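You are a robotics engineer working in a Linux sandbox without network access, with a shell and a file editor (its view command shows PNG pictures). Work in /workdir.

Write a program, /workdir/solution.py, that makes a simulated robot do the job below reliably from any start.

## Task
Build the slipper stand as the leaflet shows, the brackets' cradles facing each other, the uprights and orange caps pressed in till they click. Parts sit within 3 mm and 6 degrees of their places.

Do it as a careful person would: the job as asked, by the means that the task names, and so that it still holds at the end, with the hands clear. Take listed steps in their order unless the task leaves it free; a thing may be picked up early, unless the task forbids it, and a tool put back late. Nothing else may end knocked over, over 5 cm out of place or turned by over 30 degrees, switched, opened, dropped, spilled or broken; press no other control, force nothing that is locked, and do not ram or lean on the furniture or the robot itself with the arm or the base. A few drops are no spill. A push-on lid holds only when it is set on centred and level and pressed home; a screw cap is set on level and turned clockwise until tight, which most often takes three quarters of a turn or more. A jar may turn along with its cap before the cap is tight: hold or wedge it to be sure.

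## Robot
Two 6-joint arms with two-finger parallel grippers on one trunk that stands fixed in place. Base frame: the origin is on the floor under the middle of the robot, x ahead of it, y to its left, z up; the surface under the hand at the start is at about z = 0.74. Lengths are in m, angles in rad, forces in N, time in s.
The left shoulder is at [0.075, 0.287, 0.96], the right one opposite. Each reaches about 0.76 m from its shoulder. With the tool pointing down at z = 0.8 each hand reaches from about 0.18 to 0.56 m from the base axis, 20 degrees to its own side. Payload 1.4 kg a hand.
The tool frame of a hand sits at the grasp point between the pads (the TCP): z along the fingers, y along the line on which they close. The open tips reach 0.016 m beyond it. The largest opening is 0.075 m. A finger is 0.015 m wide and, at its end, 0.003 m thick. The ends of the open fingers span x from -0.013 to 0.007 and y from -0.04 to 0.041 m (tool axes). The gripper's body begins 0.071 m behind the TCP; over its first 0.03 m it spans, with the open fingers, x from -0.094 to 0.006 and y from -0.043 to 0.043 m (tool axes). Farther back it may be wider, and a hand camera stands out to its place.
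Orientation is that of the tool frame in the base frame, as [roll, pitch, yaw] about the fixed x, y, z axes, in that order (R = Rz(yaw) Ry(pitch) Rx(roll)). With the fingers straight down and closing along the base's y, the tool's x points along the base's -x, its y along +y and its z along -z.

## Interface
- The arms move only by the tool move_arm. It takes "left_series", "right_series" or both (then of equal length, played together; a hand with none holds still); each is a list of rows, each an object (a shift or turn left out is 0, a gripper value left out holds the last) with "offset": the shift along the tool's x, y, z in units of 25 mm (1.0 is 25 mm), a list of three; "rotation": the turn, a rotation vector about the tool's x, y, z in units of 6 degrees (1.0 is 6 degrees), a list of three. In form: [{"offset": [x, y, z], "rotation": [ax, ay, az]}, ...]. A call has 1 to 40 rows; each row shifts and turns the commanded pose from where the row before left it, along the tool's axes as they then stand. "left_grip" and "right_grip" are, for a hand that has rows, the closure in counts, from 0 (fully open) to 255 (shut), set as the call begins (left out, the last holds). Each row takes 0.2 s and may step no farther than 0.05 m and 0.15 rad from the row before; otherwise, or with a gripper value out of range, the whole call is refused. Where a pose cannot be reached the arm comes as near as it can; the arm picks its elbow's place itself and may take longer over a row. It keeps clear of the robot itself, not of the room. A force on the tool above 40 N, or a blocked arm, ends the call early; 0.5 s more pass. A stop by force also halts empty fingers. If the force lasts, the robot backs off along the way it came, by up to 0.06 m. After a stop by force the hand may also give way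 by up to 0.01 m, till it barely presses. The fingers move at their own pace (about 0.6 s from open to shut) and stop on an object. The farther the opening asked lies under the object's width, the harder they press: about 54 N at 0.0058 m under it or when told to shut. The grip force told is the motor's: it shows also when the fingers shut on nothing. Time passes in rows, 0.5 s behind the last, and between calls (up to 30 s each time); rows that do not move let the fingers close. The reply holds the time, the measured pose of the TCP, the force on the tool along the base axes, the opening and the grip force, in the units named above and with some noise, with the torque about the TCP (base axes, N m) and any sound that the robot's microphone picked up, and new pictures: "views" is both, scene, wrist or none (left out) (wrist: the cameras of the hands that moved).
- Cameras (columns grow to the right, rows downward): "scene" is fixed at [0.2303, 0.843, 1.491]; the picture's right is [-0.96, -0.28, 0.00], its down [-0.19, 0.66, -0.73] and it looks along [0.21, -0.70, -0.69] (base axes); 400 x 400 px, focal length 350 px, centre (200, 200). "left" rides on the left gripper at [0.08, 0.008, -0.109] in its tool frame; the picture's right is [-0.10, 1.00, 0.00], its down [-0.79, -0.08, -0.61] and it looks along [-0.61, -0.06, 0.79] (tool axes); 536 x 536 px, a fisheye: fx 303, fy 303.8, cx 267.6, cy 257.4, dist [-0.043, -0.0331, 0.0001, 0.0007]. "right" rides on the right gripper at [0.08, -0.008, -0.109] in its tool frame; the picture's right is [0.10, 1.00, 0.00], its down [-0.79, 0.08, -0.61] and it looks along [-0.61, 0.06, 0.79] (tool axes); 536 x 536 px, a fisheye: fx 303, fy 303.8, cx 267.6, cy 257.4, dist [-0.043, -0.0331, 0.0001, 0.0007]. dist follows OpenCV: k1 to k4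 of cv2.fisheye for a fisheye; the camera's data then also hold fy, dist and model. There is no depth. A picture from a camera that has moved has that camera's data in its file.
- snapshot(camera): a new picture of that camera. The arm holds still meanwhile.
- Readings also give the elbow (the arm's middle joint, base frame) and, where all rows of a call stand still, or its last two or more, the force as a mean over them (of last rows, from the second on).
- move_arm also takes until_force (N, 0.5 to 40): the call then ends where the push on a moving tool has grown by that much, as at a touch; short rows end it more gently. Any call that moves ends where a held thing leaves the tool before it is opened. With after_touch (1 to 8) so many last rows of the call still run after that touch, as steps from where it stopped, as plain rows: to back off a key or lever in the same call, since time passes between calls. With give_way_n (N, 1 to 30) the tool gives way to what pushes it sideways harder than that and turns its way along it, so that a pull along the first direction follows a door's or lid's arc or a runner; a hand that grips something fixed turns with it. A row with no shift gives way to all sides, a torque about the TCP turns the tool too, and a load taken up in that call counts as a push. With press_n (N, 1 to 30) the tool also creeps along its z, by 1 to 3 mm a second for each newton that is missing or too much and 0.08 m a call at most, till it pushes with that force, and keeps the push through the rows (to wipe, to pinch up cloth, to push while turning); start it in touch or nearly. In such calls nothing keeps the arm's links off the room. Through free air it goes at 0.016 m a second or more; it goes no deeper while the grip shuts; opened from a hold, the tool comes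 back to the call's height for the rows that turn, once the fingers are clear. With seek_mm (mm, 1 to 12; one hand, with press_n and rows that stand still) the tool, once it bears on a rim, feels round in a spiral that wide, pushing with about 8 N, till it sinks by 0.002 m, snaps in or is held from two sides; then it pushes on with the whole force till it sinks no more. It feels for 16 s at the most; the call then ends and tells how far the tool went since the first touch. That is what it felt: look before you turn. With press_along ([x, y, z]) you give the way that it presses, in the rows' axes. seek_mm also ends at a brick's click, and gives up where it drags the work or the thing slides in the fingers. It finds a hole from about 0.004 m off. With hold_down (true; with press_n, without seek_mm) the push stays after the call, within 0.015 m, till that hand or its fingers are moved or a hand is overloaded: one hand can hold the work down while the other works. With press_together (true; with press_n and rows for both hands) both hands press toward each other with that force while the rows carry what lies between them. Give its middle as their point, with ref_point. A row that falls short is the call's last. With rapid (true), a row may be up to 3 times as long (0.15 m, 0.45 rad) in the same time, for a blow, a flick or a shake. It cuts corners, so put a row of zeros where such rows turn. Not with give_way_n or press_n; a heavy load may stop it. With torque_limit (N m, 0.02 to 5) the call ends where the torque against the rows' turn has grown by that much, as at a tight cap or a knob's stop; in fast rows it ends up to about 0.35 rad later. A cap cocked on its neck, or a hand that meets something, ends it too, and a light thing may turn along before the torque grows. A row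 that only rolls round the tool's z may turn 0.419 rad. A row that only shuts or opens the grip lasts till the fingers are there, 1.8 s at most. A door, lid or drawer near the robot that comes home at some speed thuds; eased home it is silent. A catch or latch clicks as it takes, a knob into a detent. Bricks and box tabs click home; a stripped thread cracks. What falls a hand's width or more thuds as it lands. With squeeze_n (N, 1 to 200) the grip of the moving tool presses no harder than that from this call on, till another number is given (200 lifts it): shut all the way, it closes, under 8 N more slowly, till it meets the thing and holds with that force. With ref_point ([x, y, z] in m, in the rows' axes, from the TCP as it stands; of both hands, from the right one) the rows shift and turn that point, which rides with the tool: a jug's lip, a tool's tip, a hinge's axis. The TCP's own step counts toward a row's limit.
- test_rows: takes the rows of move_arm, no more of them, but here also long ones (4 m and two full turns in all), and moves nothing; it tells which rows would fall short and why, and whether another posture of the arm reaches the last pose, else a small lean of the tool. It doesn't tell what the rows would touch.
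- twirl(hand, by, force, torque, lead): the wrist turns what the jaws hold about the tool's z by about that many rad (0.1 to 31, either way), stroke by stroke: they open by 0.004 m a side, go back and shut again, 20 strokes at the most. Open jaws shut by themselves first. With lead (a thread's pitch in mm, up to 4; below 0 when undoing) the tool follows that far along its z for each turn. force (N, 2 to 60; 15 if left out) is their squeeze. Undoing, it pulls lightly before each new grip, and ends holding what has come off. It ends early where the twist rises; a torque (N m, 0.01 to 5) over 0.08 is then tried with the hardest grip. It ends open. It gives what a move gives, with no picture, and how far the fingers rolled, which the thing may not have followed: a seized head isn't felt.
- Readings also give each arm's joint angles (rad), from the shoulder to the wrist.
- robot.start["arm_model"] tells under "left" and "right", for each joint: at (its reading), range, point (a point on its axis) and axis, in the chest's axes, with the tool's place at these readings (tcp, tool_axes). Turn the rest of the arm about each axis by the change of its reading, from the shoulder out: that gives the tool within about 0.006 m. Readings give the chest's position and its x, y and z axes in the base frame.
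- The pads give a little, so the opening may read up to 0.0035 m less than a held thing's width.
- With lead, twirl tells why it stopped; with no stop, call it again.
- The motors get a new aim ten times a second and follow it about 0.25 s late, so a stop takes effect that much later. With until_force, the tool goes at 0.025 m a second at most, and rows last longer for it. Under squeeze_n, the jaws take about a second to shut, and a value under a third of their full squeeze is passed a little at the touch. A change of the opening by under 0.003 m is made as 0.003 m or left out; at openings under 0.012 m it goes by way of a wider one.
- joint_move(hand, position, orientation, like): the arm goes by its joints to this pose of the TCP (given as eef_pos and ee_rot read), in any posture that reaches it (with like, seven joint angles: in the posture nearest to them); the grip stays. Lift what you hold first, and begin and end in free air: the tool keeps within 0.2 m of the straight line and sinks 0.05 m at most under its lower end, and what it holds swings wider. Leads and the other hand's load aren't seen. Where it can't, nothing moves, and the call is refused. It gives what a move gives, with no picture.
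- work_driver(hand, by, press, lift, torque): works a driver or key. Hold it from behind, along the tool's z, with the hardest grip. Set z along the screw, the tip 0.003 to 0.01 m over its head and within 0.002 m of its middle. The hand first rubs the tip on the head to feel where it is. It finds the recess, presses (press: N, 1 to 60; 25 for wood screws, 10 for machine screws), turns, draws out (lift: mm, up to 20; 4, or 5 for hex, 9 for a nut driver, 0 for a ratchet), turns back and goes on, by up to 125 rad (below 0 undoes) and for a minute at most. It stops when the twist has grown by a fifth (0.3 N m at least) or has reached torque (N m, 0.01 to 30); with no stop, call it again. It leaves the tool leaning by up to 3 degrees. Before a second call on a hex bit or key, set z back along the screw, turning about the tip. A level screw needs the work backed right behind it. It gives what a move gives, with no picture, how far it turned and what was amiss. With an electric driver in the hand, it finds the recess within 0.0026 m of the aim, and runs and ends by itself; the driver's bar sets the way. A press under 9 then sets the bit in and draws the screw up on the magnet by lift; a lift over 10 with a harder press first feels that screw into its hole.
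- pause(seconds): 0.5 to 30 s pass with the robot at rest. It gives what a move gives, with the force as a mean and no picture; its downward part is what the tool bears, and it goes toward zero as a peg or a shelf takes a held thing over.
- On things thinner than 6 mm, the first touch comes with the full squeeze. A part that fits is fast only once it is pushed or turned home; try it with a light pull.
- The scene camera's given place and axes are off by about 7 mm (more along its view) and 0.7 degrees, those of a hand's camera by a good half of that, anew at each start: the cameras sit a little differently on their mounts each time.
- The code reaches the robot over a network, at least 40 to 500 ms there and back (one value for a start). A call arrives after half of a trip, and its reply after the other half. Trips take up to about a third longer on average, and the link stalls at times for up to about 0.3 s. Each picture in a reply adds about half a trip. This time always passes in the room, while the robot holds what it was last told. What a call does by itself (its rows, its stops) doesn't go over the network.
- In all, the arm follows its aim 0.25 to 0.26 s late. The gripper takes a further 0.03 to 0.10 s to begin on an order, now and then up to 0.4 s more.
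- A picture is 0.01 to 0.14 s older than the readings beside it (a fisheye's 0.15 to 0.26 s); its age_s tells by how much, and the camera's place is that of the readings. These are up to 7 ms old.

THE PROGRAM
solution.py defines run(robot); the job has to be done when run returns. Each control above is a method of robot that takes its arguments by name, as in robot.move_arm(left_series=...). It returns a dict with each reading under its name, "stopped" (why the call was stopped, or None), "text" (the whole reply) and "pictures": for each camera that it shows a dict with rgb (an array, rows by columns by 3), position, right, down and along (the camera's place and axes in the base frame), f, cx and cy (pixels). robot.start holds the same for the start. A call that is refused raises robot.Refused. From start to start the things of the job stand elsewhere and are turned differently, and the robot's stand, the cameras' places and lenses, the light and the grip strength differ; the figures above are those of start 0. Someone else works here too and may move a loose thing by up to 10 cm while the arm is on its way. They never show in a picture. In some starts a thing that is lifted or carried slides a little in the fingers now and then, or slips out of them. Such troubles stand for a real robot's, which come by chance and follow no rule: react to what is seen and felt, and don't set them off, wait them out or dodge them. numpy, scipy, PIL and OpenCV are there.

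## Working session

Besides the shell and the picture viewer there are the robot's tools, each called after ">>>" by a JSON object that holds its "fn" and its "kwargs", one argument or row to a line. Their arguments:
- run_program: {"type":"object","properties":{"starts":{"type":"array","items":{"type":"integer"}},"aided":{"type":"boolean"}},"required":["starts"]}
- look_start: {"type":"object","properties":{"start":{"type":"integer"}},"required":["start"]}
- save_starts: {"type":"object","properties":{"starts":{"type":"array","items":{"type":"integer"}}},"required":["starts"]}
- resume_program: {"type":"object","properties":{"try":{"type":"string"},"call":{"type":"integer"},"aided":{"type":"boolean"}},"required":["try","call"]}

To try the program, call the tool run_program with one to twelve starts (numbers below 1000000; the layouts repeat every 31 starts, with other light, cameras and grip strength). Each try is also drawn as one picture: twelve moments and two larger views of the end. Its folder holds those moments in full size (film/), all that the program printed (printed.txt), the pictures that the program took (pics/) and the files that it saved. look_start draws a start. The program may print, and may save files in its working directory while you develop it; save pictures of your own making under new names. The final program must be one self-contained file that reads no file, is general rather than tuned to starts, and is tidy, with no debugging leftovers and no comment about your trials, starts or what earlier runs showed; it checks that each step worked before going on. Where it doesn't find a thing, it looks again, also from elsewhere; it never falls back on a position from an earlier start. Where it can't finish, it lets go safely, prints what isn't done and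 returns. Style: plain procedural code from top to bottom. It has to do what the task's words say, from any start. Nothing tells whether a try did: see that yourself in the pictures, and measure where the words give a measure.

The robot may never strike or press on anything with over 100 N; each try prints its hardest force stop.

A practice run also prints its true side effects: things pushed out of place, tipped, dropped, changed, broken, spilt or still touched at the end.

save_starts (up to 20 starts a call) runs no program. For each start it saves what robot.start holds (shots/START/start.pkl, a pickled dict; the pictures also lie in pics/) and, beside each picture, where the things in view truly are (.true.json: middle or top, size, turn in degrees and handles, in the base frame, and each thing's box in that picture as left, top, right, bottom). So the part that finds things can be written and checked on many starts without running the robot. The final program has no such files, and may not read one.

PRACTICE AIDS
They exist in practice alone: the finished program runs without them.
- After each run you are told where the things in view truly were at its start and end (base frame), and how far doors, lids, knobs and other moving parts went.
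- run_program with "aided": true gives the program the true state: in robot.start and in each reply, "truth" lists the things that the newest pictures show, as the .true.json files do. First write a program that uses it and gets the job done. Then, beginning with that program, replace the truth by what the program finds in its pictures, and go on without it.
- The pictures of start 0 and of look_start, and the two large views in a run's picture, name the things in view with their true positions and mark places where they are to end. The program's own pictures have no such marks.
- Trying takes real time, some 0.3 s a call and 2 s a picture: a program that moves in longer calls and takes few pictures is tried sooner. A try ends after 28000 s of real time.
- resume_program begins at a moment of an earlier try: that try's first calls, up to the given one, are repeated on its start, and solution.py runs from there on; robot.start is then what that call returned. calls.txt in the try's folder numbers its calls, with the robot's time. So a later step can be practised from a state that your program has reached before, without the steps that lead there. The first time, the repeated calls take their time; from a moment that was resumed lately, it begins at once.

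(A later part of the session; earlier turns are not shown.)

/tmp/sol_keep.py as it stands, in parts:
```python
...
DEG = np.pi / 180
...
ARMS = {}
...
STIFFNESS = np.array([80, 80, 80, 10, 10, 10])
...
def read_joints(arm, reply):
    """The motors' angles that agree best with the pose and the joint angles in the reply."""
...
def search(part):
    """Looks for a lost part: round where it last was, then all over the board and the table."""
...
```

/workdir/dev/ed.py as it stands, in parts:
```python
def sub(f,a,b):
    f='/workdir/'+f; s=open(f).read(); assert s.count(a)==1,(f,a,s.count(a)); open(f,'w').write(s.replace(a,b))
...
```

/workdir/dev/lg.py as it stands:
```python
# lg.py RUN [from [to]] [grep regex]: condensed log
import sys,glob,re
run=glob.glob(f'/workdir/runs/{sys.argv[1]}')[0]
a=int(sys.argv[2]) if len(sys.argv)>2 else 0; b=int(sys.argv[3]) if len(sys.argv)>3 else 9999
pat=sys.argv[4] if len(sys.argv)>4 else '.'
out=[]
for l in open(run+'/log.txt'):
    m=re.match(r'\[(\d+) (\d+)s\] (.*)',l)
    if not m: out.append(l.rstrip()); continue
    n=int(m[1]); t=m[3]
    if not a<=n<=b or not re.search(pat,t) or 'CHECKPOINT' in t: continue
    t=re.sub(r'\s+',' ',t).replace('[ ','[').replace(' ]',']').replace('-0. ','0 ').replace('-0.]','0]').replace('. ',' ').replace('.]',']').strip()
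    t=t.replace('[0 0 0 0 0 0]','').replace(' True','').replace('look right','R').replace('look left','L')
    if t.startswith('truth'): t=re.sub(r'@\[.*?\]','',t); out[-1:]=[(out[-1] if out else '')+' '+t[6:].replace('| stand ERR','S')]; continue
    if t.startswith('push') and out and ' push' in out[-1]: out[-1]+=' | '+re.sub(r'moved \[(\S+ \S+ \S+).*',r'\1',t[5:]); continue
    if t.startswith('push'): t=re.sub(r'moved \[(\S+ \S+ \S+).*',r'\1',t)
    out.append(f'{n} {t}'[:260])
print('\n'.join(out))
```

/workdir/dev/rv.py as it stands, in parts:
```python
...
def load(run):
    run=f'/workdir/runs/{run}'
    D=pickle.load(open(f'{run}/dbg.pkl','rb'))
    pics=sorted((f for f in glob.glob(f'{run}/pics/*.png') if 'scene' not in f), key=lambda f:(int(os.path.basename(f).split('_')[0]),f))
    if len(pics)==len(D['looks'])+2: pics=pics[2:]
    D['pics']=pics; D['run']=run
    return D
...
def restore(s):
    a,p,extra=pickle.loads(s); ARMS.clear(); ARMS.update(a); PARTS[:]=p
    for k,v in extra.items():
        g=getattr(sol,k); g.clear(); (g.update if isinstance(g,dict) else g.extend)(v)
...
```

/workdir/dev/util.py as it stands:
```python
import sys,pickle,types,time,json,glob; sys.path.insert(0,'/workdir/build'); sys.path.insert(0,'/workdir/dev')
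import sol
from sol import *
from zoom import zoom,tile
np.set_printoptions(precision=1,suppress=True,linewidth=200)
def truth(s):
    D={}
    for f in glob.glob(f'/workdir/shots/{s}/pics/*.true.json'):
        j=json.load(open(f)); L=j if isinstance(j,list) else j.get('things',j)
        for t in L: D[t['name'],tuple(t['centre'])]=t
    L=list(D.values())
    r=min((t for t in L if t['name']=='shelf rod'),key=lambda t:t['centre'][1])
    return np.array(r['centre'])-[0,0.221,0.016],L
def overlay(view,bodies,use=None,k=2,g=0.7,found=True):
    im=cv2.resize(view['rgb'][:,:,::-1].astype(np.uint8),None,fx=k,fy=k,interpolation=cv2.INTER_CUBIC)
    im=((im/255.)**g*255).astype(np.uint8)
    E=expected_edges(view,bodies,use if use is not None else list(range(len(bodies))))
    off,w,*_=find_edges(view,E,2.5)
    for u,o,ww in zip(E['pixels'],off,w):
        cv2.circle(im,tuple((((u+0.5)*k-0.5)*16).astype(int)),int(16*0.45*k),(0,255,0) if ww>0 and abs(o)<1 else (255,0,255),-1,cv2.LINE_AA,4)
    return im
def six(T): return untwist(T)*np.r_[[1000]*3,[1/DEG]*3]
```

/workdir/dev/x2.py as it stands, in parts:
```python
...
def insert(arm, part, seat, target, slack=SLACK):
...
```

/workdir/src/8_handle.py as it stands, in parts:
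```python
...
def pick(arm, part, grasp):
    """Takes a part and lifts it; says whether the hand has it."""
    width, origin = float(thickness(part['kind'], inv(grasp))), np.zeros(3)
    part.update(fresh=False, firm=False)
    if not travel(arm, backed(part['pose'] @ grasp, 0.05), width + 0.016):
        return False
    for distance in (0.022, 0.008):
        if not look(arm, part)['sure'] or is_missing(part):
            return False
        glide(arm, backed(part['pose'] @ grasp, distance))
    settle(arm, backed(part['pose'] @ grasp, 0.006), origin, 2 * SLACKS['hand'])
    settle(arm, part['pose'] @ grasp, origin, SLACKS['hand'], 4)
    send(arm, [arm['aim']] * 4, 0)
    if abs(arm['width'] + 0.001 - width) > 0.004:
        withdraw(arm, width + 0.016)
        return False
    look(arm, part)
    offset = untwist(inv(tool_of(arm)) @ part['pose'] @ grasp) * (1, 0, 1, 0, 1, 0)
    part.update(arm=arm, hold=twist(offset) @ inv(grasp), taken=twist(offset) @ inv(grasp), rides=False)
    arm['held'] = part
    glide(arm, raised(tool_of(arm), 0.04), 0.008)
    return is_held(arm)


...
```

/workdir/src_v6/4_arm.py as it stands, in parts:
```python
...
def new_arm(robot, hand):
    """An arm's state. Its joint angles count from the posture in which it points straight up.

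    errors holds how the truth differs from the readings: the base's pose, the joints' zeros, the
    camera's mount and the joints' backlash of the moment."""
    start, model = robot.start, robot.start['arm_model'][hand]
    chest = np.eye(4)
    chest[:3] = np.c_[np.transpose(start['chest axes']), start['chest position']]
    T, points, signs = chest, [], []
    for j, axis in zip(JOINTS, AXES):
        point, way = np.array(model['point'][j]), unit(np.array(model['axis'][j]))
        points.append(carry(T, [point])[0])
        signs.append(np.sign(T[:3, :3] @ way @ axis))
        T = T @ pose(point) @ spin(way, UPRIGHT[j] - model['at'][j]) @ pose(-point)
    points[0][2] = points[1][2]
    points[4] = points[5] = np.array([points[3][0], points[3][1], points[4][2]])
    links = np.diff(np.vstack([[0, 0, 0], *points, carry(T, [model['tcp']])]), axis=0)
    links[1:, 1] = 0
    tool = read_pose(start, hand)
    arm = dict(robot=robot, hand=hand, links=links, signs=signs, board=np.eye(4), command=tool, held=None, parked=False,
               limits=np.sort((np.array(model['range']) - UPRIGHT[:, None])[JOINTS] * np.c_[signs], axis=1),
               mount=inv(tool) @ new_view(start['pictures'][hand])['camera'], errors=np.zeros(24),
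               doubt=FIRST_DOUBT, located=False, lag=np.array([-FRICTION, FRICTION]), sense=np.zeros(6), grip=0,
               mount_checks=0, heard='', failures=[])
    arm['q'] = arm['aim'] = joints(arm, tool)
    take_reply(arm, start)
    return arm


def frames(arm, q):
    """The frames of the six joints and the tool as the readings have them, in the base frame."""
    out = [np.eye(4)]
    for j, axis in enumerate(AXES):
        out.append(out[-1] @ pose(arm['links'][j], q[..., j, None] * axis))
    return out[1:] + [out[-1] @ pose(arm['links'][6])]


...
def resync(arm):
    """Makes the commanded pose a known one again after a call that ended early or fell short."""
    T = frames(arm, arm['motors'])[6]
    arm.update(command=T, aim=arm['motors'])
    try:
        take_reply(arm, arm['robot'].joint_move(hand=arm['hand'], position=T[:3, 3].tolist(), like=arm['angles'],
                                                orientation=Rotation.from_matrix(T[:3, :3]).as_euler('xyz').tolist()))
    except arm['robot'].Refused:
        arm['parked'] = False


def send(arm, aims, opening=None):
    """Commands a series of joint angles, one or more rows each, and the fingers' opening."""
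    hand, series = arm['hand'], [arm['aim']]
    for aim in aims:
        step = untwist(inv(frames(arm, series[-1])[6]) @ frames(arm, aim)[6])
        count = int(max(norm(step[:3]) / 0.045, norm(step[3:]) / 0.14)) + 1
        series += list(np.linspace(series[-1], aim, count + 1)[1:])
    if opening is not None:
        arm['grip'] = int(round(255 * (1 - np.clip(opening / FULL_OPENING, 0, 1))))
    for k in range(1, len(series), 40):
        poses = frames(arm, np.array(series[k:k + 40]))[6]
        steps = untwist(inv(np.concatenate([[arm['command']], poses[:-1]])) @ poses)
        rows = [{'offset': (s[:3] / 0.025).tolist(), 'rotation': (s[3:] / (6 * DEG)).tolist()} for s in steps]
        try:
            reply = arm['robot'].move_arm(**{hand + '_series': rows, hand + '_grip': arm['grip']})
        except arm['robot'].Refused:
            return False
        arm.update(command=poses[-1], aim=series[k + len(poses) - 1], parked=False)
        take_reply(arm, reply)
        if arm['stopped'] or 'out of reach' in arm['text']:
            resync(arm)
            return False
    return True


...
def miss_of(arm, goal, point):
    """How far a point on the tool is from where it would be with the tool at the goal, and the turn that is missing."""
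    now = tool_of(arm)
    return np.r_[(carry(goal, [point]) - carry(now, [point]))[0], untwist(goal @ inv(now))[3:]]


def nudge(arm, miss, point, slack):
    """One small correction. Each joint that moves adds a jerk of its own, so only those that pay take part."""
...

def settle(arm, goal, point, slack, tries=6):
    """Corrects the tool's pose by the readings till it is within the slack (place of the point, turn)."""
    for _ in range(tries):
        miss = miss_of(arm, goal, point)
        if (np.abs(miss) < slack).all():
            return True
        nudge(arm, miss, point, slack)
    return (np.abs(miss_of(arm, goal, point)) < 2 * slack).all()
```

```bash
cd /workdir && cat > dev/_t.py <<'EOF'
import sys; sys.path.insert(0,'/workdir/dev')
from rv import *
np.set_printoptions(precision=0,suppress=True,linewidth=200)
R,ids=pickle.load(open('/tmp/sync.pkl','rb'))
res=R[:,:6]-R[:,6:12]/STIFFNESS
for run,a,b in (('018_start9',190,283),('018_start22',495,562)):
    for k,i in enumerate(ids):
        if i[0]==run and a<=i[1]<=b and (run!='018_start9' or i[2]=='left'): print(i[1:],(R[k,:6]*1000),res[k]*1000,R[k,12:]/DEG)
D=load('018_start9')
for c in D['calls']:
    if c[0] in (279,280): print([l for l in c[2]['text'].split('\n') if not l.startswith('right_')], [k for k in c[2] if not k.startswith(('left_','right_'))])
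EOF
python dev/_t.py; python dev/lg.py 018_start22 505 562 | cut -c1-170
```

```text
(205, 'left') [  7.   8. -27.   6.   9. -34.] [ 10.  11. -14.  71. -38. -14.] [ 11.  16.  96.  73.  20. -88.]
(207, 'left') [ 20. -32.  20. -40. -31.  11.] [ 16. -32.  13. -84.  -5.   1.] [ 25. -17. 100.  70.   1.   1.]
(279, 'left') [ 15.  36. -37. -31. -51. -10.] [ 13.  47. -15. 124. -42.   1.] [-45.  32.  52.  65.  -3. -19.]
(280, 'left') [ 38.  50. -13. -18.  -6.  24.] [ 36.  35. -23. -36.   0.  18.] [-57.  54.  60.  58.  -2. -23.]
(282, 'left') [ 40.  57. -19. -26. -37.  24.] [ 36.  48. -15.  49. -25.  18.] [-57.  56.  61.  54.  -2. -23.]
(496, 'left') [ -5.  25. -21. -23.  26.  -8.] [ -5.  32.  -0. 120.  22.  -5.] [-57.  63.  54.  17.   2.  -0.]
(498, 'left') [ -9.  31. -25. -17.  18. -11.] [ -8.  41.  -3. 129.  10.  -8.] [-57.  65.  52.  17.   3.  -1.]
(499, 'left') [ -8.  33. -21. -16.  17.   9.] [ -6.  43.   1. 136.  16.   4.] [-57.  65.  52.  17.   3.  -1.]
(500, 'left') [ -6.  29. -11.  22. -21.  10.] [ -3.  38.  10. 163. -14.   7.] [-57.  66.  52.  17.   2.  -1.]
(501, 'left') [ -6.  28.  -9.  16. -16.  13.] [  5.  25.  -4.  65. -32.  12.] [-57.  66.  51.  18.   2.  -1.]
(502, 'left') [ -6.  38.  -9. -30. -16.  13.] [ -2.  33.  -5.  18. -22.  12.] [-57.  66.  52.  17.   2.  -1.]
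(503, 'left') [ -5.  25. -12. -29. -14.  13.] [ -1.  24.   4. 103. -18.  16.] [-57.  68.  52.  16.   1.  -1.]
(504, 'left') [ -7. -36.  30. -28. -15.  11.] [  5. -25.  43.  45. -32.  13.] [-57.  67.  49.  16.   1.  -1.]
(505, 'left') [ -6. -38.  27.  28.  22.  12.] [ -4. -40.  13. -82.  15.   8.] [-57.  67.  50.  18.   2.  -1.]
(511, 'left') [ -5.  29. -16. -20. -17.   6.] [  1.  46.  11. 183. -24.  12.] [-14.  49.  39.  50.   0.  -2.]
(514, 'left') [  5. -38.  13. -22.  27.  14.] [  -3.  -52.  -11. -189.   38.    4.] [-13.  48.  42.  47.   1.  -2.]
(516, 'left') [  5. -39.  -3. -19. -22.  12.] [   1.  -41.  -14. -113.   -9.    6.] [-13.  48.  43.  46.   0.  -2.]
(517, 'left') [  4. -47.  -3. -27. -21.  10.] [ -1. -35.  -0. -51.  -9.  -1.] [-13.  48.  43.  46.   0.  -1.]
(518, 'left') [  5. -35.  -3. -21. -16. -12.] [  3. -36.  -8. -63. -10.  -9.] [-13.  47.  43.  46.  -0.  -2.]
(519, 'left') [  5.  27.   6. -12.  21. -10.] [  9.  17.   0. -19.   6.  -6.] [-13.  47.  44.  45.   0.  -2.]
(520, 'left') [  6.  26.  17. -14.  20. -14.] [ 9. 19. 14. -8. 10. -7.] [-13.  47.  44.  45.   0.  -2.]
(521, 'left') [  5.  18.  15. -12.  18.  14.] [  0.   3.   6. -32.  26.   9.] [-13.  48.  44.  45.   0.  -2.]
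(522, 'left') [ 5. 24. 12. -9. 18. 16.] [  6.  27.  31. 162.  13.  15.] [-13.  48.  44.  45.   0.  -2.]
(523, 'left') [  5.  28.   8. -10.  19.  15.] [ -0.   9.  -4. -39.  29.   4.] [-13.  48.  45.  45.   0.  -2.]
(524, 'left') [ 5. 37.  7. -8. 17. 15.] [ -1.  14.  -8. -41.  27.   5.] [-13.  48.  45.  45.   0.  -2.]
(525, 'left') [ 5. 45.  3. -5. 17. 15.] [ 4. 33.  4. 66. 15. 11.] [-13.  48.  45.  45.   0.  -2.]
(526, 'left') [ 1. 53. 46. 82.  1. -2.] [  2. -21.  -6. -95.   1.  -2.] [-14.  48.  45.  45.   0.  -2.]
(527, 'left') [  0.  88.  45. 135.   3.  -2.] [ 1. 29. 11. 77.  4. -4.] [-14.  48.  45.  45.   0.  -2.]
(528, 'left') [  1. 118.  57. 188.   4.  -2.] [  5.  -7. -30. -81.  -2.   0.] [-14.  48.  46.  44.   0.  -2.]
(529, 'left') [ -1. 132.  81. 215.   3.  -2.] [ -2. -12. -18. -80.  12.   1.] [-14.  48.  47.  44.   0.  -2.]
(530, 'left') [ -1. 152. 100. 246.   3.  -3.] [  0.  -2.  -7. -87.   5.  -3.] [-14.  48.  47.  44.   0.  -2.]
(531, 'left') [ -2. 170. 112. 283.   4.  -2.] [ 1.  9.  7. -8. -2.  1.] [-14.  49.  47.  44.   0.  -2.]
(532, 'left') [ -0.   9. -10.   8.   4.   0.] [ -4.  32.  23. 213.   7.   2.] [-14.  47.  47.  44.   0.  -2.]
(533, 'left') [ 0. -8.  6. -5.  1. -4.] [ -1.  -6.   6. -18.   1.   0.] [-14.  48.  46.  44.   0.  -2.]
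(535, 'left') [  2. -30. -45.  39.   5.   3.] [  2. -11. -33.  69.   7.   3.] [-13.  46.  39.  53.   0.  -2.]
(537, 'left') [ 13. -18.  14.  26. -11.   5.] [ 10. -20.   3. -48.   3.   3.] [ 26. -18. 100.  69.  -0.   0.]
(538, 'right') [-16.  -2.  40. -36.   8. -27.] [-22.   7.  62. 118.  26.  -0.] [ -5.  53.  64.  63.  -3. -55.]
(540, 'right') [-17.   4.  63.   2.  49.   8.] [-19.  -5.  59.   7.  55.   1.] [  2.  54.  64.  67.   4. -47.]
(542, 'right') [-43. -46.  32. -16. -21. -21.] [-42. -40.  26. -36.  -9. -25.] [-18.  17. 139. -24. -15. -12.]
(543, 'right') [-44. -49.  31.  -8. -20. -22.] [-43. -44.  24. -32.  -9. -31.] [-19.  17. 141. -27. -15. -11.]
(545, 'right') [-37.   1.   2. -16. -18. -45.] [-36.  -3.   8.   5. -25. -34.] [-18.  24. 140. -32. -15. -11.]
(547, 'right') [-33.   2.  -0.  -7. -15. -44.] [-31.  -2.   6.  13. -26. -36.] [-18.  27. 139. -35. -15. -11.]
(548, 'right') [-46.   4.   1. -16.  19. -49.] [-44.   3.  10.  13.  -1. -39.] [-18.  27. 139. -35. -15. -11.]
(549, 'right') [-41.   5.   3. -22.  21. -53.] [-33.   3.  12.   7. -16. -37.] [-19.  28. 139. -36. -14. -11.]
(550, 'right') [-28.   2.   5. -16.  19. -52.] [-29.   1.  14.  14.  14. -45.] [-17.  29. 137. -36. -14. -12.]
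(551, 'right') [-40.   3.   6.  11.  18. -50.] [-35.   3.  15.  43.  -9. -43.] [-18.  29. 137. -36. -14. -12.]
(552, 'right') [-43.   2.   7.  16.  18. -48.] [-39.  -0.  10.  22.  -2. -42.] [-18.  29. 137. -36. -14. -12.]
(553, 'right') [-44.   1.   7.  21.  19. -47.] [-38.  -3.  11.  27.  -8. -41.] [-18.  29. 137. -36. -14. -12.]
(556, 'right') [-24. -45.  -1.  20.  23. -20.] [-25. -30.  13.  70.  29. -27.] [-18.  21. 137. -26. -14. -12.]
(558, 'right') [ 5.  6. 41.  6. 41.  3.] [  2.  11.  61. 163.  45.  -3.] [46. 27. 53. 37.  2.  3.]
(559, 'right') [ -8.   9.  84. -53.  -5. -16.] [ -6.   2.  80. -55.  -4.  -9.] [49. 41. 54. 34.  1.  3.]
(561, 'right') [ -3. -50.  76. -42.  37.   5.] [  -3.  -56.   56. -184.   31.    3.] [49. 41. 58. 30.  1.  3.]
['time_s: 506.6', 'left_eef_pos: [0.3941, -0.0485, 1.0397]', 'left_ee_rot: [-2.99, 0.51, 2.742]', 'left_ft_force: [-3.9, 3.7, -2.8]', 'left_ft_torque: [0.03, 0.09, -0.05]', 'left_grip_width: 0.037', 'left_grasp_force: 0.1', 'left_joint angles: [0.792, 0.555, 0.0, 0.915, 1.143, 1.614, 0.34]', 'left_elbow: [0.1719, 0.1871, 1.1839]', "left joints allow a turn about the tool's z of: [2.443, -1.745]", 'chest position: [0.0001, 0.0001, 0.9599]', 'chest axes: [[1.0, 0.0, 0.0], [0.0, 1.0, 0.0], [0.0, 0.0, 1.0]]', 'stops so far: 6'] ['stopped', 'text', 'time_s', "left joints allow a turn about the tool's z of", 'chest position', 'chest axes', 'stops so far', 'truth']
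['time_s: 511.2', 'left_eef_pos: [0.3087, -0.1108, 0.8316]', 'left_ee_rot: [-3.109, 0.162, 2.545]', 'left_ft_force: [0.2, -1.1, 2.5]', 'left_ft_torque: [0.07, 0.01, 0.03]', 'left_grip_width: 0.037', 'left_grasp_force: 0.1', 'left_joint angles: [1.002, 0.934, 0.0, 1.04, 1.005, 1.604, 0.4]', 'left_elbow: [0.185, 0.104, 1.1169]', "left joints allow a turn about the tool's z of: [2.443, -1.571]", 'chest position: [0.0001, 0.0001, 0.9599]', 'chest axes: [[1.0, 0.0, 0.0], [0.0, 1.0, 0.0], [0.0, 0.0, 1.0]]', 'stops so far: 6'] ['stopped', 'text', 'time_s', "left joints allow a turn about the tool's z of", 'chest position', 'chest axes', 'stops so far', 'truth']
505 settle [1.4 -2.1 -5.4 -0.4 0.1 -0.4] -> [0 0.7 1.6 -0.3 0 -0.2] n 4
507 L 0.79 jump [-0.9 1.6 -2.1] stand [0.9 -0.5 0.3] | cap14 19/30 [-0.4 -0.1 0 0 0 0] cap14 ERR[-0.4 0.4 -0.4] y115.0 t0 S[0.8 0.3 0]@[3
508 TEXT move_arm stopped in row 9 (left hand): the arm was blocked; the commanded pose is now the measured one
508 RESYNC left [-3 -47 -19 24 17 10]
509 PICK w 0.0216
510 L 0.82 jump [0.1 -0.3 -0.3] stand [0.2 0.1 0] | cap14 20/29 [0 0.1 -0.1 0 0 0] cap14 ERR[0 0.6 -0.7] y115.0 t1 S[1 0.3 0]@[3
512 travel left 11s miss [4 1 13.3] q [-14 49 39 50 0 -2] w 0.0216
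513 L 0.71 jump [-0.4 0.4 -0.6] stand [0.1 0.1 -0.1] | cap14 24/31 [-0.1 0 -0.2 0 0 0] cap14 ERR[-0.1 0.5 0] y161.0 t2 S[1.2 0.4 0]@[3
515 L 0.75 jump [0 -0.3 -0.7] stand [0.1 0.1 -0.1] | cap14 16/27 [-0.1 -0.2 -0.1 0 0 0] cap14 ERR[-0.2 0.3 -0.2] y161.0 t2 S[1.3 0.5 0]@[3
519 settle [1.7 1.4 8.2 -0.3 -1.1 -0.1] -> [-0.9 0.1 -2.2 -0.2 0.8 -0.6] n 4
525 lower (0.3 0.5 -18.1) (0.1 0.3 -10.1) (0.1 0.3 -7.6) (0.8 -0.3 -4.0) (0.9 -0.1 -3.7) (0.9 0.0 -2.7) end [0.9 0 -2.7 -0.6 -0.9 -0.2] F [-4.2 0.8 1.7]
526 push 5 1 -1.4 -0.2 | 9 -0.8 0.2 -1.6
527 PRESS False
528 push 13 -0.9 -1.1 -1.7 | 16 -0.8 -0.1 -2.4 | 19 -0.2 -0.5 -0.2
531 TEXT move_arm heard: snap
531 push 22 0 0.2 -2
531 PRESS
532 push 0 1.1 1.6 6
532 PUT
533 push 0 0.6 0.5 0.2
536 L 0.76 jump [-0.1 0 -0.9] stand [0.2 0 -0.1] | cap14 33/33 [0.3 0 0.1 0 -0.1 -0.1] cap14 ERR[0.7 0.7 -0.7] y161.0 t0 S[1.5 0.5 0]@[3
536 MOVED cap14 clicked fresh
536 PLAN cap13 right cost 12.0 grasp [-8 0 10 0 130 0] to [-64 149 201 0 0 41] final cpu 0
538 travel right 17s miss [-6.8 -15.6 0.8] q [-5 53 64 63 -3 -55] w 0.0298
539 R 0.74 jump [0 -3.4 0] stand [0 0 0]
540 travel right 4s miss [-10.9 -11.8 -6.3] q [2 54 64 67 4 -47] w 0.0298
541 R 0.79 jump [0.5 -0.2 -0.7] stand [0 0 0]
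541 INSPECT cap13 [([-51, -410, 15, 0, 0, 10, 0, 10, 0], 28.7), ([-51, -409, 13, 6, -6, 6, 7, 7, 0], 4.6), ([-50, -409, 13, -6, -5, 6, 7, -8, 0], 0.4)] ERR[0.2 -0.5 -0.4]
541 PLAN cap13 right cost 12.0 grasp [-8 0 10 0 130 0] to [-64 149 201 0 0 41] final cpu 0
543 travel right 12s miss [-7.5 -10.1 3.2] q [-18 17 141 -27 -15 -11] w 0.0398
544 R 0.71 jump [-1.2 -0.3 0.1] stand [-0.5 0.1 0] | cap13 30/38 [0.4 0 0.1 0 0 0] cap13 ERR[0.6 -0.6 -0.4] y102.0 t0 S[0.9 0.6 0]@[3
546 R 0.69 jump [-0.5 -1 0.3] stand [-0.1 0.1 0] | cap13 28/37 [-0.1 0 0 0 0 0] cap13 ERR[0.5 -0.5 -0.4] y102.0 t0 S[0.8 0.8 0]@[3
549 settle [2.2 -9.2 1 -1.1 -0.3 0] -> [1.2 1.5 -0.1 -0.2 0.2 1.7] n 2
553 settle [3.7 1.5 -5.5 -0.2 0.2 1.7] -> [-1.1 -0.1 0.2 0.5 -0.2 0.6] n 4
555 R 0.69 jump [-0.1 0.7 -0.5] stand [0 0 0] | cap13 23/31 [0.1 -0.4 0.1 0 0 0] cap13 ERR[-1.4 -1 -0.3] y112.0 t1 S[0.8 0.8 0]@[3
556 PICK w 0.0218
557 R 0.71 jump [-0.2 -1.9 0.4] stand [-0.1 0.1 0] | cap13 26/32 [-0.5 0 -0.4 0 0 0] cap13 ERR[-0.7 0.1 0.5] y112.0 t1 S[0.7 0.9 0]@[3
559 travel right 14s miss [-2.6 0.2 -21.7] q [49 41 54 34 1 3] w 0.0218
560 R 0.91 jump [1.9 0 -2.9] stand [-0.2 0.1 0] | cap13 16/32 [0 -0.3 0 0 0 0] cap13 ERR[0.1 0.8 -1.1] y159.0 t1 S[0.5 1 0]@[3
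562 R 0.92 jump [0.4 -0.1 0.2] stand [-0.2 0.1 0] | cap13 20/33 [0.6 0 0.5 0 0 0] cap13 ERR[-0.1 0.5 -1.4] y159.0 t1 S[0.4 1.1 0]@[3
```

```bash
cd /workdir && cat > dev/_t.py <<'EOF'
import sys; sys.path.insert(0,'/workdir/dev')
from rv import *
np.set_printoptions(precision=0,suppress=True,linewidth=200)
for f in sorted(glob.glob('/workdir/runs/*/dbg.pkl')):
    run=f.split('/')[-2]
    try: D=pickle.load(open(f,'rb')); restore(D['looks'][-1][2]); C=D['calls']
    except Exception as e: continue
    for p,c in zip(C,C[1:]):
        st=c[2].get('stopped')
        if st and 'blocked' in st:
            h='left' if 'left hand' in st else 'right'; arm=ARMS[h]; m=read_joints(arm,c[2])
            log=open(f[:-7]+'log.txt').read(); import re
            r=re.search(r'\[%d \d+s\] RESYNC \w+ (\[.*?\])'%c[0],log)
            print(run,c[0],h,st[11:17],m/DEG,r and re.sub(r'[ .]+',' ',r[1]),c[2][h+'_ft_force'],'tcp',c[2][h+'_eef_pos'],'el',c[2][h+'_elbow'])
EOF
python dev/_t.py | cut -c1-230 | tail -40
```

```text
Traceback (most recent call last):
  File "/workdir/dev/_t.py", line 11, in <module>
    h='left' if 'left hand' in st else 'right'; arm=ARMS[h]; m=read_joints(arm,c[2])
                                                               ~~~~~~~~~~~^^^^^^^^^^
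  File "/workdir/build/sol.py", line 525, in read_joints
    told = (np.array(reply[arm['hand'] + '_joint angles']) - UPRIGHT)[JOINTS] * arm['signs']
                                                                                ~~~^^^^^^^^^
KeyError: 'signs'
```

```bash
cd /workdir && sed -i "s/h='left' if 'left hand' in st else 'right'; arm=ARMS\[h\]; m=read_joints(arm,c\[2\])/h='left' if 'left hand' in st else 'right'; arm=ARMS[h]; m=joints(arm,read_pose(c[2],h))/" dev/_t.py && python dev/_t.py | cut -c1-230 | tail -40
```

```text
Traceback (most recent call last):
  File "/workdir/dev/_t.py", line 12, in <module>
    log=open(f[:-7]+'log.txt').read(); import re
        ~~~~^^^^^^^^^^^^^^^^^^
FileNotFoundError: [Errno 2] No such file or directory: '/workdir/runs/007_start1/log.txt'
```

```bash
cd /workdir && sed -i "s/log=open(f\[:-7\]+'log.txt').read(); import re/log=open(f[:-7]+('log.txt' if os.path.exists(f[:-7]+'log.txt') else 'printed.txt')).read(); import re/" dev/_t.py && python dev/_t.py | cut -c1-230 | tail -40
```

```text
007_start1 122 right row 2  [ 23.  32. 102.  -5.  -3.  -1.] None [-1.6, -0.7, 2.7] tcp [0.5514, -0.0858, 0.8681] el [0.209, -0.238, 1.1829]
010_start1 55 right row 2  [ 43.  80.  20.  14. -10.  -4.] None [-2.3, -1.1, 1.1] tcp [0.5752, 0.22, 0.89] el [0.2639, -0.1081, 1.0061]
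010_start1 92 right row 2  [43. 79. 21. 11. -8. -1.] None [-1.9, -1.2, 0.3] tcp [0.582, 0.2235, 0.9016] el [0.2629, -0.1082, 1.0088]
010_start1 154 right row 2  [ 46.  75.  19.  21. -11. -10.] None [0.6, -0.2, 0.9] tcp [0.5419, 0.2363, 0.9282] el [0.251, -0.101, 1.026]
012_start1 373 right row 1  [20. 64. 19. 75. -2. -9.] None [-2.6, -0.3, -0.9] tcp [0.5696, -0.1115, 0.9238] el [0.2999, -0.2101, 1.0772]
012_start11 218 left row 2  [ 1. 65. 17. 72.  4. 11.] None [1.1, -0.4, 0.3] tcp [0.6185, 0.3104, 0.9284] el [0.3219, 0.3059, 1.066]
013_start1 48 right row 2  [47. 67. 51.  1. -3.  0.] None [-5.6, -7.2, 0.6] tcp [0.5318, 0.2133, 0.8496] el [0.24, -0.1089, 1.064]
013_start1 49 right row 8  [47. 64. 57. -2. -3. -0.] None [-4.5, -4.4, 4.3] tcp [0.523, 0.2056, 0.8428] el [0.237, -0.112, 1.0749]
013_start11 585 right row 2  [31. 44. 59. 31.  5.  4.] None [-0.3, 0.3, 1.3] tcp [0.5802, -0.0035, 0.9559] el [0.235, -0.1959, 1.15]
016_start1 54 right row 1  [46. 68. 43.  7. -3.  1.] [ -0 -48 -39 -19 -21 -1 ] [-1.6, -1.9, -1.3] tcp [0.5412, 0.2187, 0.8773] el [0.2421, -0.1079, 1.059]
018_start14 645 right row 2  [ 49.  33.  98.  52.  66. -93.] [ 1 156 103 -65 -535 -11 ] [0.3, 0.0, 2.4] tcp [0.4408, -0.1249, 0.9609] el [0.1689, -0.1759, 1.1801]
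018_start18 701 right row 2  [ 47.  32.  97.  52.  59. -88.] [ 4 146 99 -85 -535 -14 ] [-0.1, 1.8, 3.6] tcp [0.4425, -0.1345, 0.9533] el [0.1699, -0.1839, 1.184]
018_start22 508 left row 9  [-57.  66.  46.  24.   2.  -0.] [ -3 -47 -19 24 17 10 ] [0.0, 0.1, 0.1] tcp [0.4022, -0.2447, 0.8276] el [0.201, 0.0812, 1.0691]
018_start9 96 right row 4  [69. 53. 52. 28.  0. -1.] [ 12 -40 14 -32 -16 17 ] [0.1, -1.0, -0.1] tcp [0.2846, 0.2853, 0.9178] el [0.142, -0.085, 1.1201]
018_start9 99 right row 1  [69. 53. 52. 28.  0. -1.] [ 2 -34 -1 -30 -1 10 ] [-0.4, -0.4, 0.6] tcp [0.2861, 0.2855, 0.9185] el [0.142, -0.086, 1.12]
018_start9 101 right row 1  [69. 53. 52. 28. -0. -1.] [ -0 -34 0 -28 0 14 ] [0.1, 0.6, 0.1] tcp [0.2862, 0.2859, 0.9189] el [0.142, -0.086, 1.12]
018_start9 103 right row 1  [69. 53. 53. 28.  0. -1.] [ 0 -34 -0 -26 -0 12 ] [-0.3, -0.5, -1.2] tcp [0.2865, 0.2861, 0.9193] el [0.143, -0.0859, 1.12]
018_start9 105 right row 1  [69. 53. 52. 28.  0. -1.] [ -1 -34 0 -25 -0 12 ] [0.2, -0.8, -0.1] tcp [0.2863, 0.2866, 0.9195] el [0.142, -0.0862, 1.12]
018_start9 127 right row 8  [69. 50. 53. 32. -0. -1.] [ -7 -53 -7 13 -4 -8 ] [-0.8, -0.1, -1.1] tcp [0.281, 0.2714, 0.9285] el [0.14, -0.093, 1.1301]
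```

```bash
cd /workdir && cat > /tmp/e.py <<'EOF'
import sys; sys.path.insert(0,'/workdir/dev')
from ed import *
f='src/4_arm.py'
sub(f,"mount_checks=0, heard='', failures=[])","mount_checks=0, heard='', failures=[], in_step=True)")
sub(f,'''    """Makes the commanded pose a known one again after a call that ended early or fell short."""
    T = frames(arm, arm['motors'])[6]
    arm.update(command=T, aim=arm['motors'])
''','''    """Makes the commanded pose a known one again after a call that ended early or fell short.
    Such a call resets the other arm's commanded pose as well."""
    for other in ARMS.values():
        other['in_step'] = other is arm
    T = frames(arm, arm['motors'])[6]
    arm.update(command=T, aim=arm['motors'])
''')
sub(f,'''    hand, series = arm['hand'], [arm['aim']]
''','''    if not arm['in_step']:
        resync(arm)
    hand, series = arm['hand'], [arm['aim']]
''')
sub(f,'''def settle(arm, goal, point, slack, tries=6):
    """Corrects the tool's pose by the readings till it is within the slack (place of the point, turn)."""
    for _ in range(tries):
        miss = miss_of(arm, goal, point)
        if (np.abs(miss) < slack).all():
            return True
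        nudge(arm, miss, point, slack)
    return (np.abs(miss_of(arm, goal, point)) < 2 * slack).all()
''','''def is_pressing(arm):
    """Whether a joint trails its command by more than friction explains."""
    return np.abs(arm['aim'] - arm['q']).max() > 0.085


def settle(arm, goal, point, slack, tries=6):
    """Corrects the tool's pose by the readings till it is within the slack (place of the point, turn)."""
    for _ in range(tries):
        miss = miss_of(arm, goal, point)
        if (np.abs(miss) < slack).all() or is_pressing(arm):
            break
        nudge(arm, miss, point, slack)
''')
f='src/8_handle.py'
sub(f,'''    send(arm, [arm['aim']] * 4, 0)
    if abs(''','''    if not is_pressing(arm):
        send(arm, [arm['aim']] * 4, 0)
    if abs(''')
EOF
python /tmp/e.py; grep -n "settle(" src/*.py; grep -H "left the tool\|thud" runs/01[3-8]_start*/log.txt | cut -c1-150; cat dev/plans.py; python - <<'EOF'
import pickle,numpy as np
R,ids=pickle.load(open('/tmp/sync.pkl','rb'))
import re
# lag during settles
for run in sorted({i[0] for i in ids}):
    L=open(f'/workdir/runs/{run}/log.txt').read()
    S=set()
    for m in re.finditer(r'\[(\d+) \d+s\]\s+settle .* n (\d+)',L): S|=set(range(int(m[1])-int(m[2]),int(m[1])+1))
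    k=[j for j,i in enumerate(ids) if i[0]==run and i[1] in S]
    print(run,(np.abs(R[k,:6]).max(0)*1000).round(),(np.abs(R[k,:6]).max(1)>0.085).sum(),len(k))
EOF
```

```text
src/4_arm.py:251:def settle(arm, goal, point, slack, tries=6):
src/8_handle.py:42:    settle(arm, backed(part['pose'] @ grasp, 0.006), origin, 2 * SLACKS['hand'])
src/8_handle.py:43:    settle(arm, part['pose'] @ grasp, origin, SLACKS['hand'], 4)
src/8_handle.py:142:        settle(arm, goal(depth + 0.007), tip(), slack * (3, 3, 3, 1.5, 1.5, 1.5), 4)
src/8_handle.py:231:    settle(arm, raised(top() @ turn, 0.006), TOE, SLACKS['hand'] * (1, 1, 2, 2, 2, 2))
runs/016_start0/log.txt:[300 541s] TEXT move_arm stopped in row 8 (right hand): the held thing left the tool; the commanded pose is now the measured o
runs/017_start26/log.txt:[220 397s] TEXT move_arm stopped in row 12 (right hand): the held thing left the tool; the commanded pose is now the measured
runs/018_start22/log.txt:[409 848s] TEXT move_arm stopped in row 7 (left hand): the held thing left the tool; the commanded pose is now the measured o
# plans.py kind seed n : plan chains for random lying parts
import sys; sys.path.insert(0,'/workdir/dev')
from world import *
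kind,seed,n=sys.argv[1],int(sys.argv[2]),int(sys.argv[3]); R=np.random.default_rng(seed)
ORDER=['tube','bracket','rod','cap']
def corners(kind,T): return carry(T,np.vstack([s['corners'] for s in SHAPES[kind]]))
def setup(s):
    world(s)
    have=lambda k:[p for p in PARTS if p['kind']==k]
    while len(have('bracket'))<2: new_part('bracket',pose((0.035,-0.215-0.06*len(have('bracket')),0)))
    while len(have('cap'))<4: new_part('cap',pose((-0.04,-0.3-0.04*len(have('cap')),0.0155)))
    for k in ORDER[:ORDER.index(kind)+1]:
        ps=have(k); seats=final_seats(k)
        for p,seat in zip(ps,seats): 
            if k!=kind: p.update(pose=seat_pose(seat),done=True,rides=True)
    ps=have(kind); seats=final_seats(kind); j=R.integers(len(seats))
    for p,seat in list(zip(ps,seats))[:j]: p.update(pose=seat_pose(seat),done=True,rides=True)
    return ps[j],seats[j]
for i in range(n):
    s=int(R.integers(31)); p,goal=setup(s)
    while True:
        r=R.integers(len(RESTS[kind])) if kind!='tube' else 0
        if kind=='cap' and r==0: continue
        xy=R.uniform((-0.17,-0.52),(0.17,-0.15)) if kind in('cap','bracket') else R.uniform((-0.17,-0.45),(0.17,0.45))
        T=pose((*xy,0),Z*R.uniform(0,6.28))@RESTS[kind][r]
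        on=(np.abs(corners(kind,T)[:,:2])<(0.1695,0.44)).all(1)
        if not on.any(): T=raised(T,TABLE_TOP)
        elif abs(xy[1])>0.43 or abs(xy[0])>0.16: continue
        if clearance(moved_balls(T,PART_BALLS[kind])[None],obstacles(ARMS['left'],p)[1:]+[(BOARD[2:],np.eye(4))])[0][0]>0.0005: break
    p['pose']=T; out=[]; t=time.process_time()
    if len(sys.argv)>4:
        if not any(str(six_(T)[:2])[:-1] in l and 'FAIL' in l for l in open(sys.argv[4])): continue
        c=[grasp_costs(a,p,new_seat(T),GRASPS[kind])[0] for a in ARMS.values()]
        near=sorted((round(norm((q['pose']-T)[:2,3])*1000),q['kind']) for q in PARTS if q is not p)[:2]
        out.append('grasps %s near %s'%([int(np.isfinite(x).sum()) for x in c],near))
    for k in range(5):
        m=best_move([p],goal); out.append('%s%.0f'%(m['arm']['hand'][0],m['cost']))
        if not np.isfinite(m['cost']) or m['seat']['final']: break
        S=seat_pose(m['seat']); p['stops'].append(S[:3,3])
        if abs(S[2,2]-TOPPLING[2,2])<1e-6: S=S@inv(TOPPLING)@pose((0,0.01,0))@RESTS['bracket'][1]; out[-1]+='T'
        p['pose']=S
    print(s,'rest',r,six_(T)[:6],*out,'%.0fs'%(time.process_time()-t),'' if m['seat']['final'] and np.isfinite(m['cost']) else 'FAIL',flush=True)
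018_start14 [ 13. 137. 115. 201.  79.  52.] 6 100
018_start15 [13. 60. 83. 51. 23. 21.] 0 49
018_start18 [14. 42. 31. 41. 25. 22.] 0 98
018_start22 [46. 50. 83. 40. 29. 53.] 0 129
018_start28 [ 9. 56. 30. 35. 25. 23.] 0 87
018_start29 [10. 47. 32. 39. 23. 21.] 0 97
018_start30 [11. 52. 26. 39. 26. 17.] 0 82
018_start9 [ 93. 235. 111. 269. 221.  52.] 9 138
```

```bash
cd /workdir && python dev/lg.py 016_start0 296 312 'PICK|TEXT|LOST|travel|SEARCH|PICK_OUT' | cut -c1-170; python dev/lg.py 017_start26 214 232 'PICK|TEXT|LOST|travel|SEARCH' | cut -c1-170; python dev/lg.py 018_start22 403 425 'PICK|TEXT|LOST|travel|SEARCH' | cut -c1-170; cat dev/world.py | head -30
```

```text
300 TEXT move_arm stopped in row 8 (right hand): the held thing left the tool; the commanded pose is now the measured one
301 LOST bracket11
301 PICK False w 0.0
302 travel right 9s miss [-0.1 1.9 0.9] q [8 37 79 62 -21 90] w 0.03
304 travel right 6s miss [0.6 -0.4 -1.1] q [19 27 84 56 -3 -9] w 0.03
305 PICK_OUT 2 cpu 1 bracket11 [39, -283, 12, 2, -10, 0, 0, 0, -10];
305 SEARCH
306 travel right 10s miss [0.1 3.3 -3.8] q [8 51 59 65 -11 99] w 0.03
308 travel right 5s miss [-0.2 0.6 0.3] q [-3 34 96 55 -19 67] w 0.03
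310 travel right 7s miss [-0.8 0.5 -1.1] q [-2 48 88 54 -38 71] w 0.0379
218 PICK w 0.0211
220 TEXT move_arm stopped in row 12 (right hand): the held thing left the tool; the commanded pose is now the measured one
221 travel right False 5s miss [23.2 196.9 95] q [3 32 87 54 -12 -67] w 0.0
221 LOST bracket10
222 travel right 8s miss [-1.5 3.2 -2.2] q [-6 32 82 65 -8 93] w 0.0299
225 travel right 10s miss [0.9 1.1 0.7] q [19 40 75 71 20 -71] w 0.0299
226 PICK_OUT 2 cpu 2 bracket10 [7, -355, 1, 0, 0, 10, 10, -3, 0];
226 SEARCH
227 travel right 10s miss [1.8 0.7 1.4] q [-4 45 71 67 -8 75] w 0.0299
229 travel right 2s miss [4.1 2.9 2.1] q [-25 42 75 65 -8 75] w 0.0299
231 travel right 10s miss [-1.4 2.5 -0.7] q [-6 36 93 48 -18 -81] w 0.0381
409 TEXT move_arm stopped in row 7 (left hand): the held thing left the tool; the commanded pose is now the measured one
410 LOST rod9
410 PICK False w 0.0
411 travel left 5s miss [-2.7 -3.7 -4.9] q [-3 51 54 75 -20 74] w 0.03
414 travel left 11s miss [0.9 -1.7 -0.3] q [27 43 69 67 19 -85] w 0.03
415 PICK_OUT 2 cpu 0 rod9 [3, 386, 18, -10, 0, 0, 0, -10, 0];
415 SEARCH
416 travel left 8s miss [-2.4 0.3 -2] q [-5 42 83 50 10 -7] w 0.027
import sys; sys.path.insert(0,'/workdir/dev')
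from util import *
def true_pose(t,b):
    c=np.array(t['centre'])-b; yaw=t['yaw']*DEG; tilt=t['tilt']*DEG
    if 'bracket' in t['name']:
        if t['tilt']>60:
            R=spin(Z,(t['yaw']+90)*DEG)@spin(X,np.pi/2) if t['yaw']<0 else spin(Z,(t['yaw']-90)*DEG)@spin(X,-np.pi/2)
        else: R=spin(Z,yaw+np.pi/2)@spin(Y,-tilt*np.sign(yaw)*(t['tilt']>3))
        return pose(c)@R@pose(-0.02025*Z)
    if 'cap' in t['name']: return pose(c)@spin(Z,yaw)@spin(Y,tilt)@pose(0.00375*Z)
def world(s):
    st=pickle.load(open(f'/workdir/shots/{s}/start.pkl','rb')); R=types.SimpleNamespace(start=st)
    ARMS.clear(); PARTS.clear(); b,L=truth(s)
    for h in ('left','right'): ARMS[h]=new_arm(R,h); ARMS[h]['board']=pose(b)
    new_part('bottom',pose(STAND_X*X))
    for x,y in HOLDERS: new_part('tube',pose((x,y,0.075)))
    for y in FORKS: new_part('rod',pose((0,y,0.016),Y*np.pi/2))
    for k in ('bracket','cap'):
        for t in L:
            if k in t['name']: new_part(k,true_pose(t,b))
    return b
```

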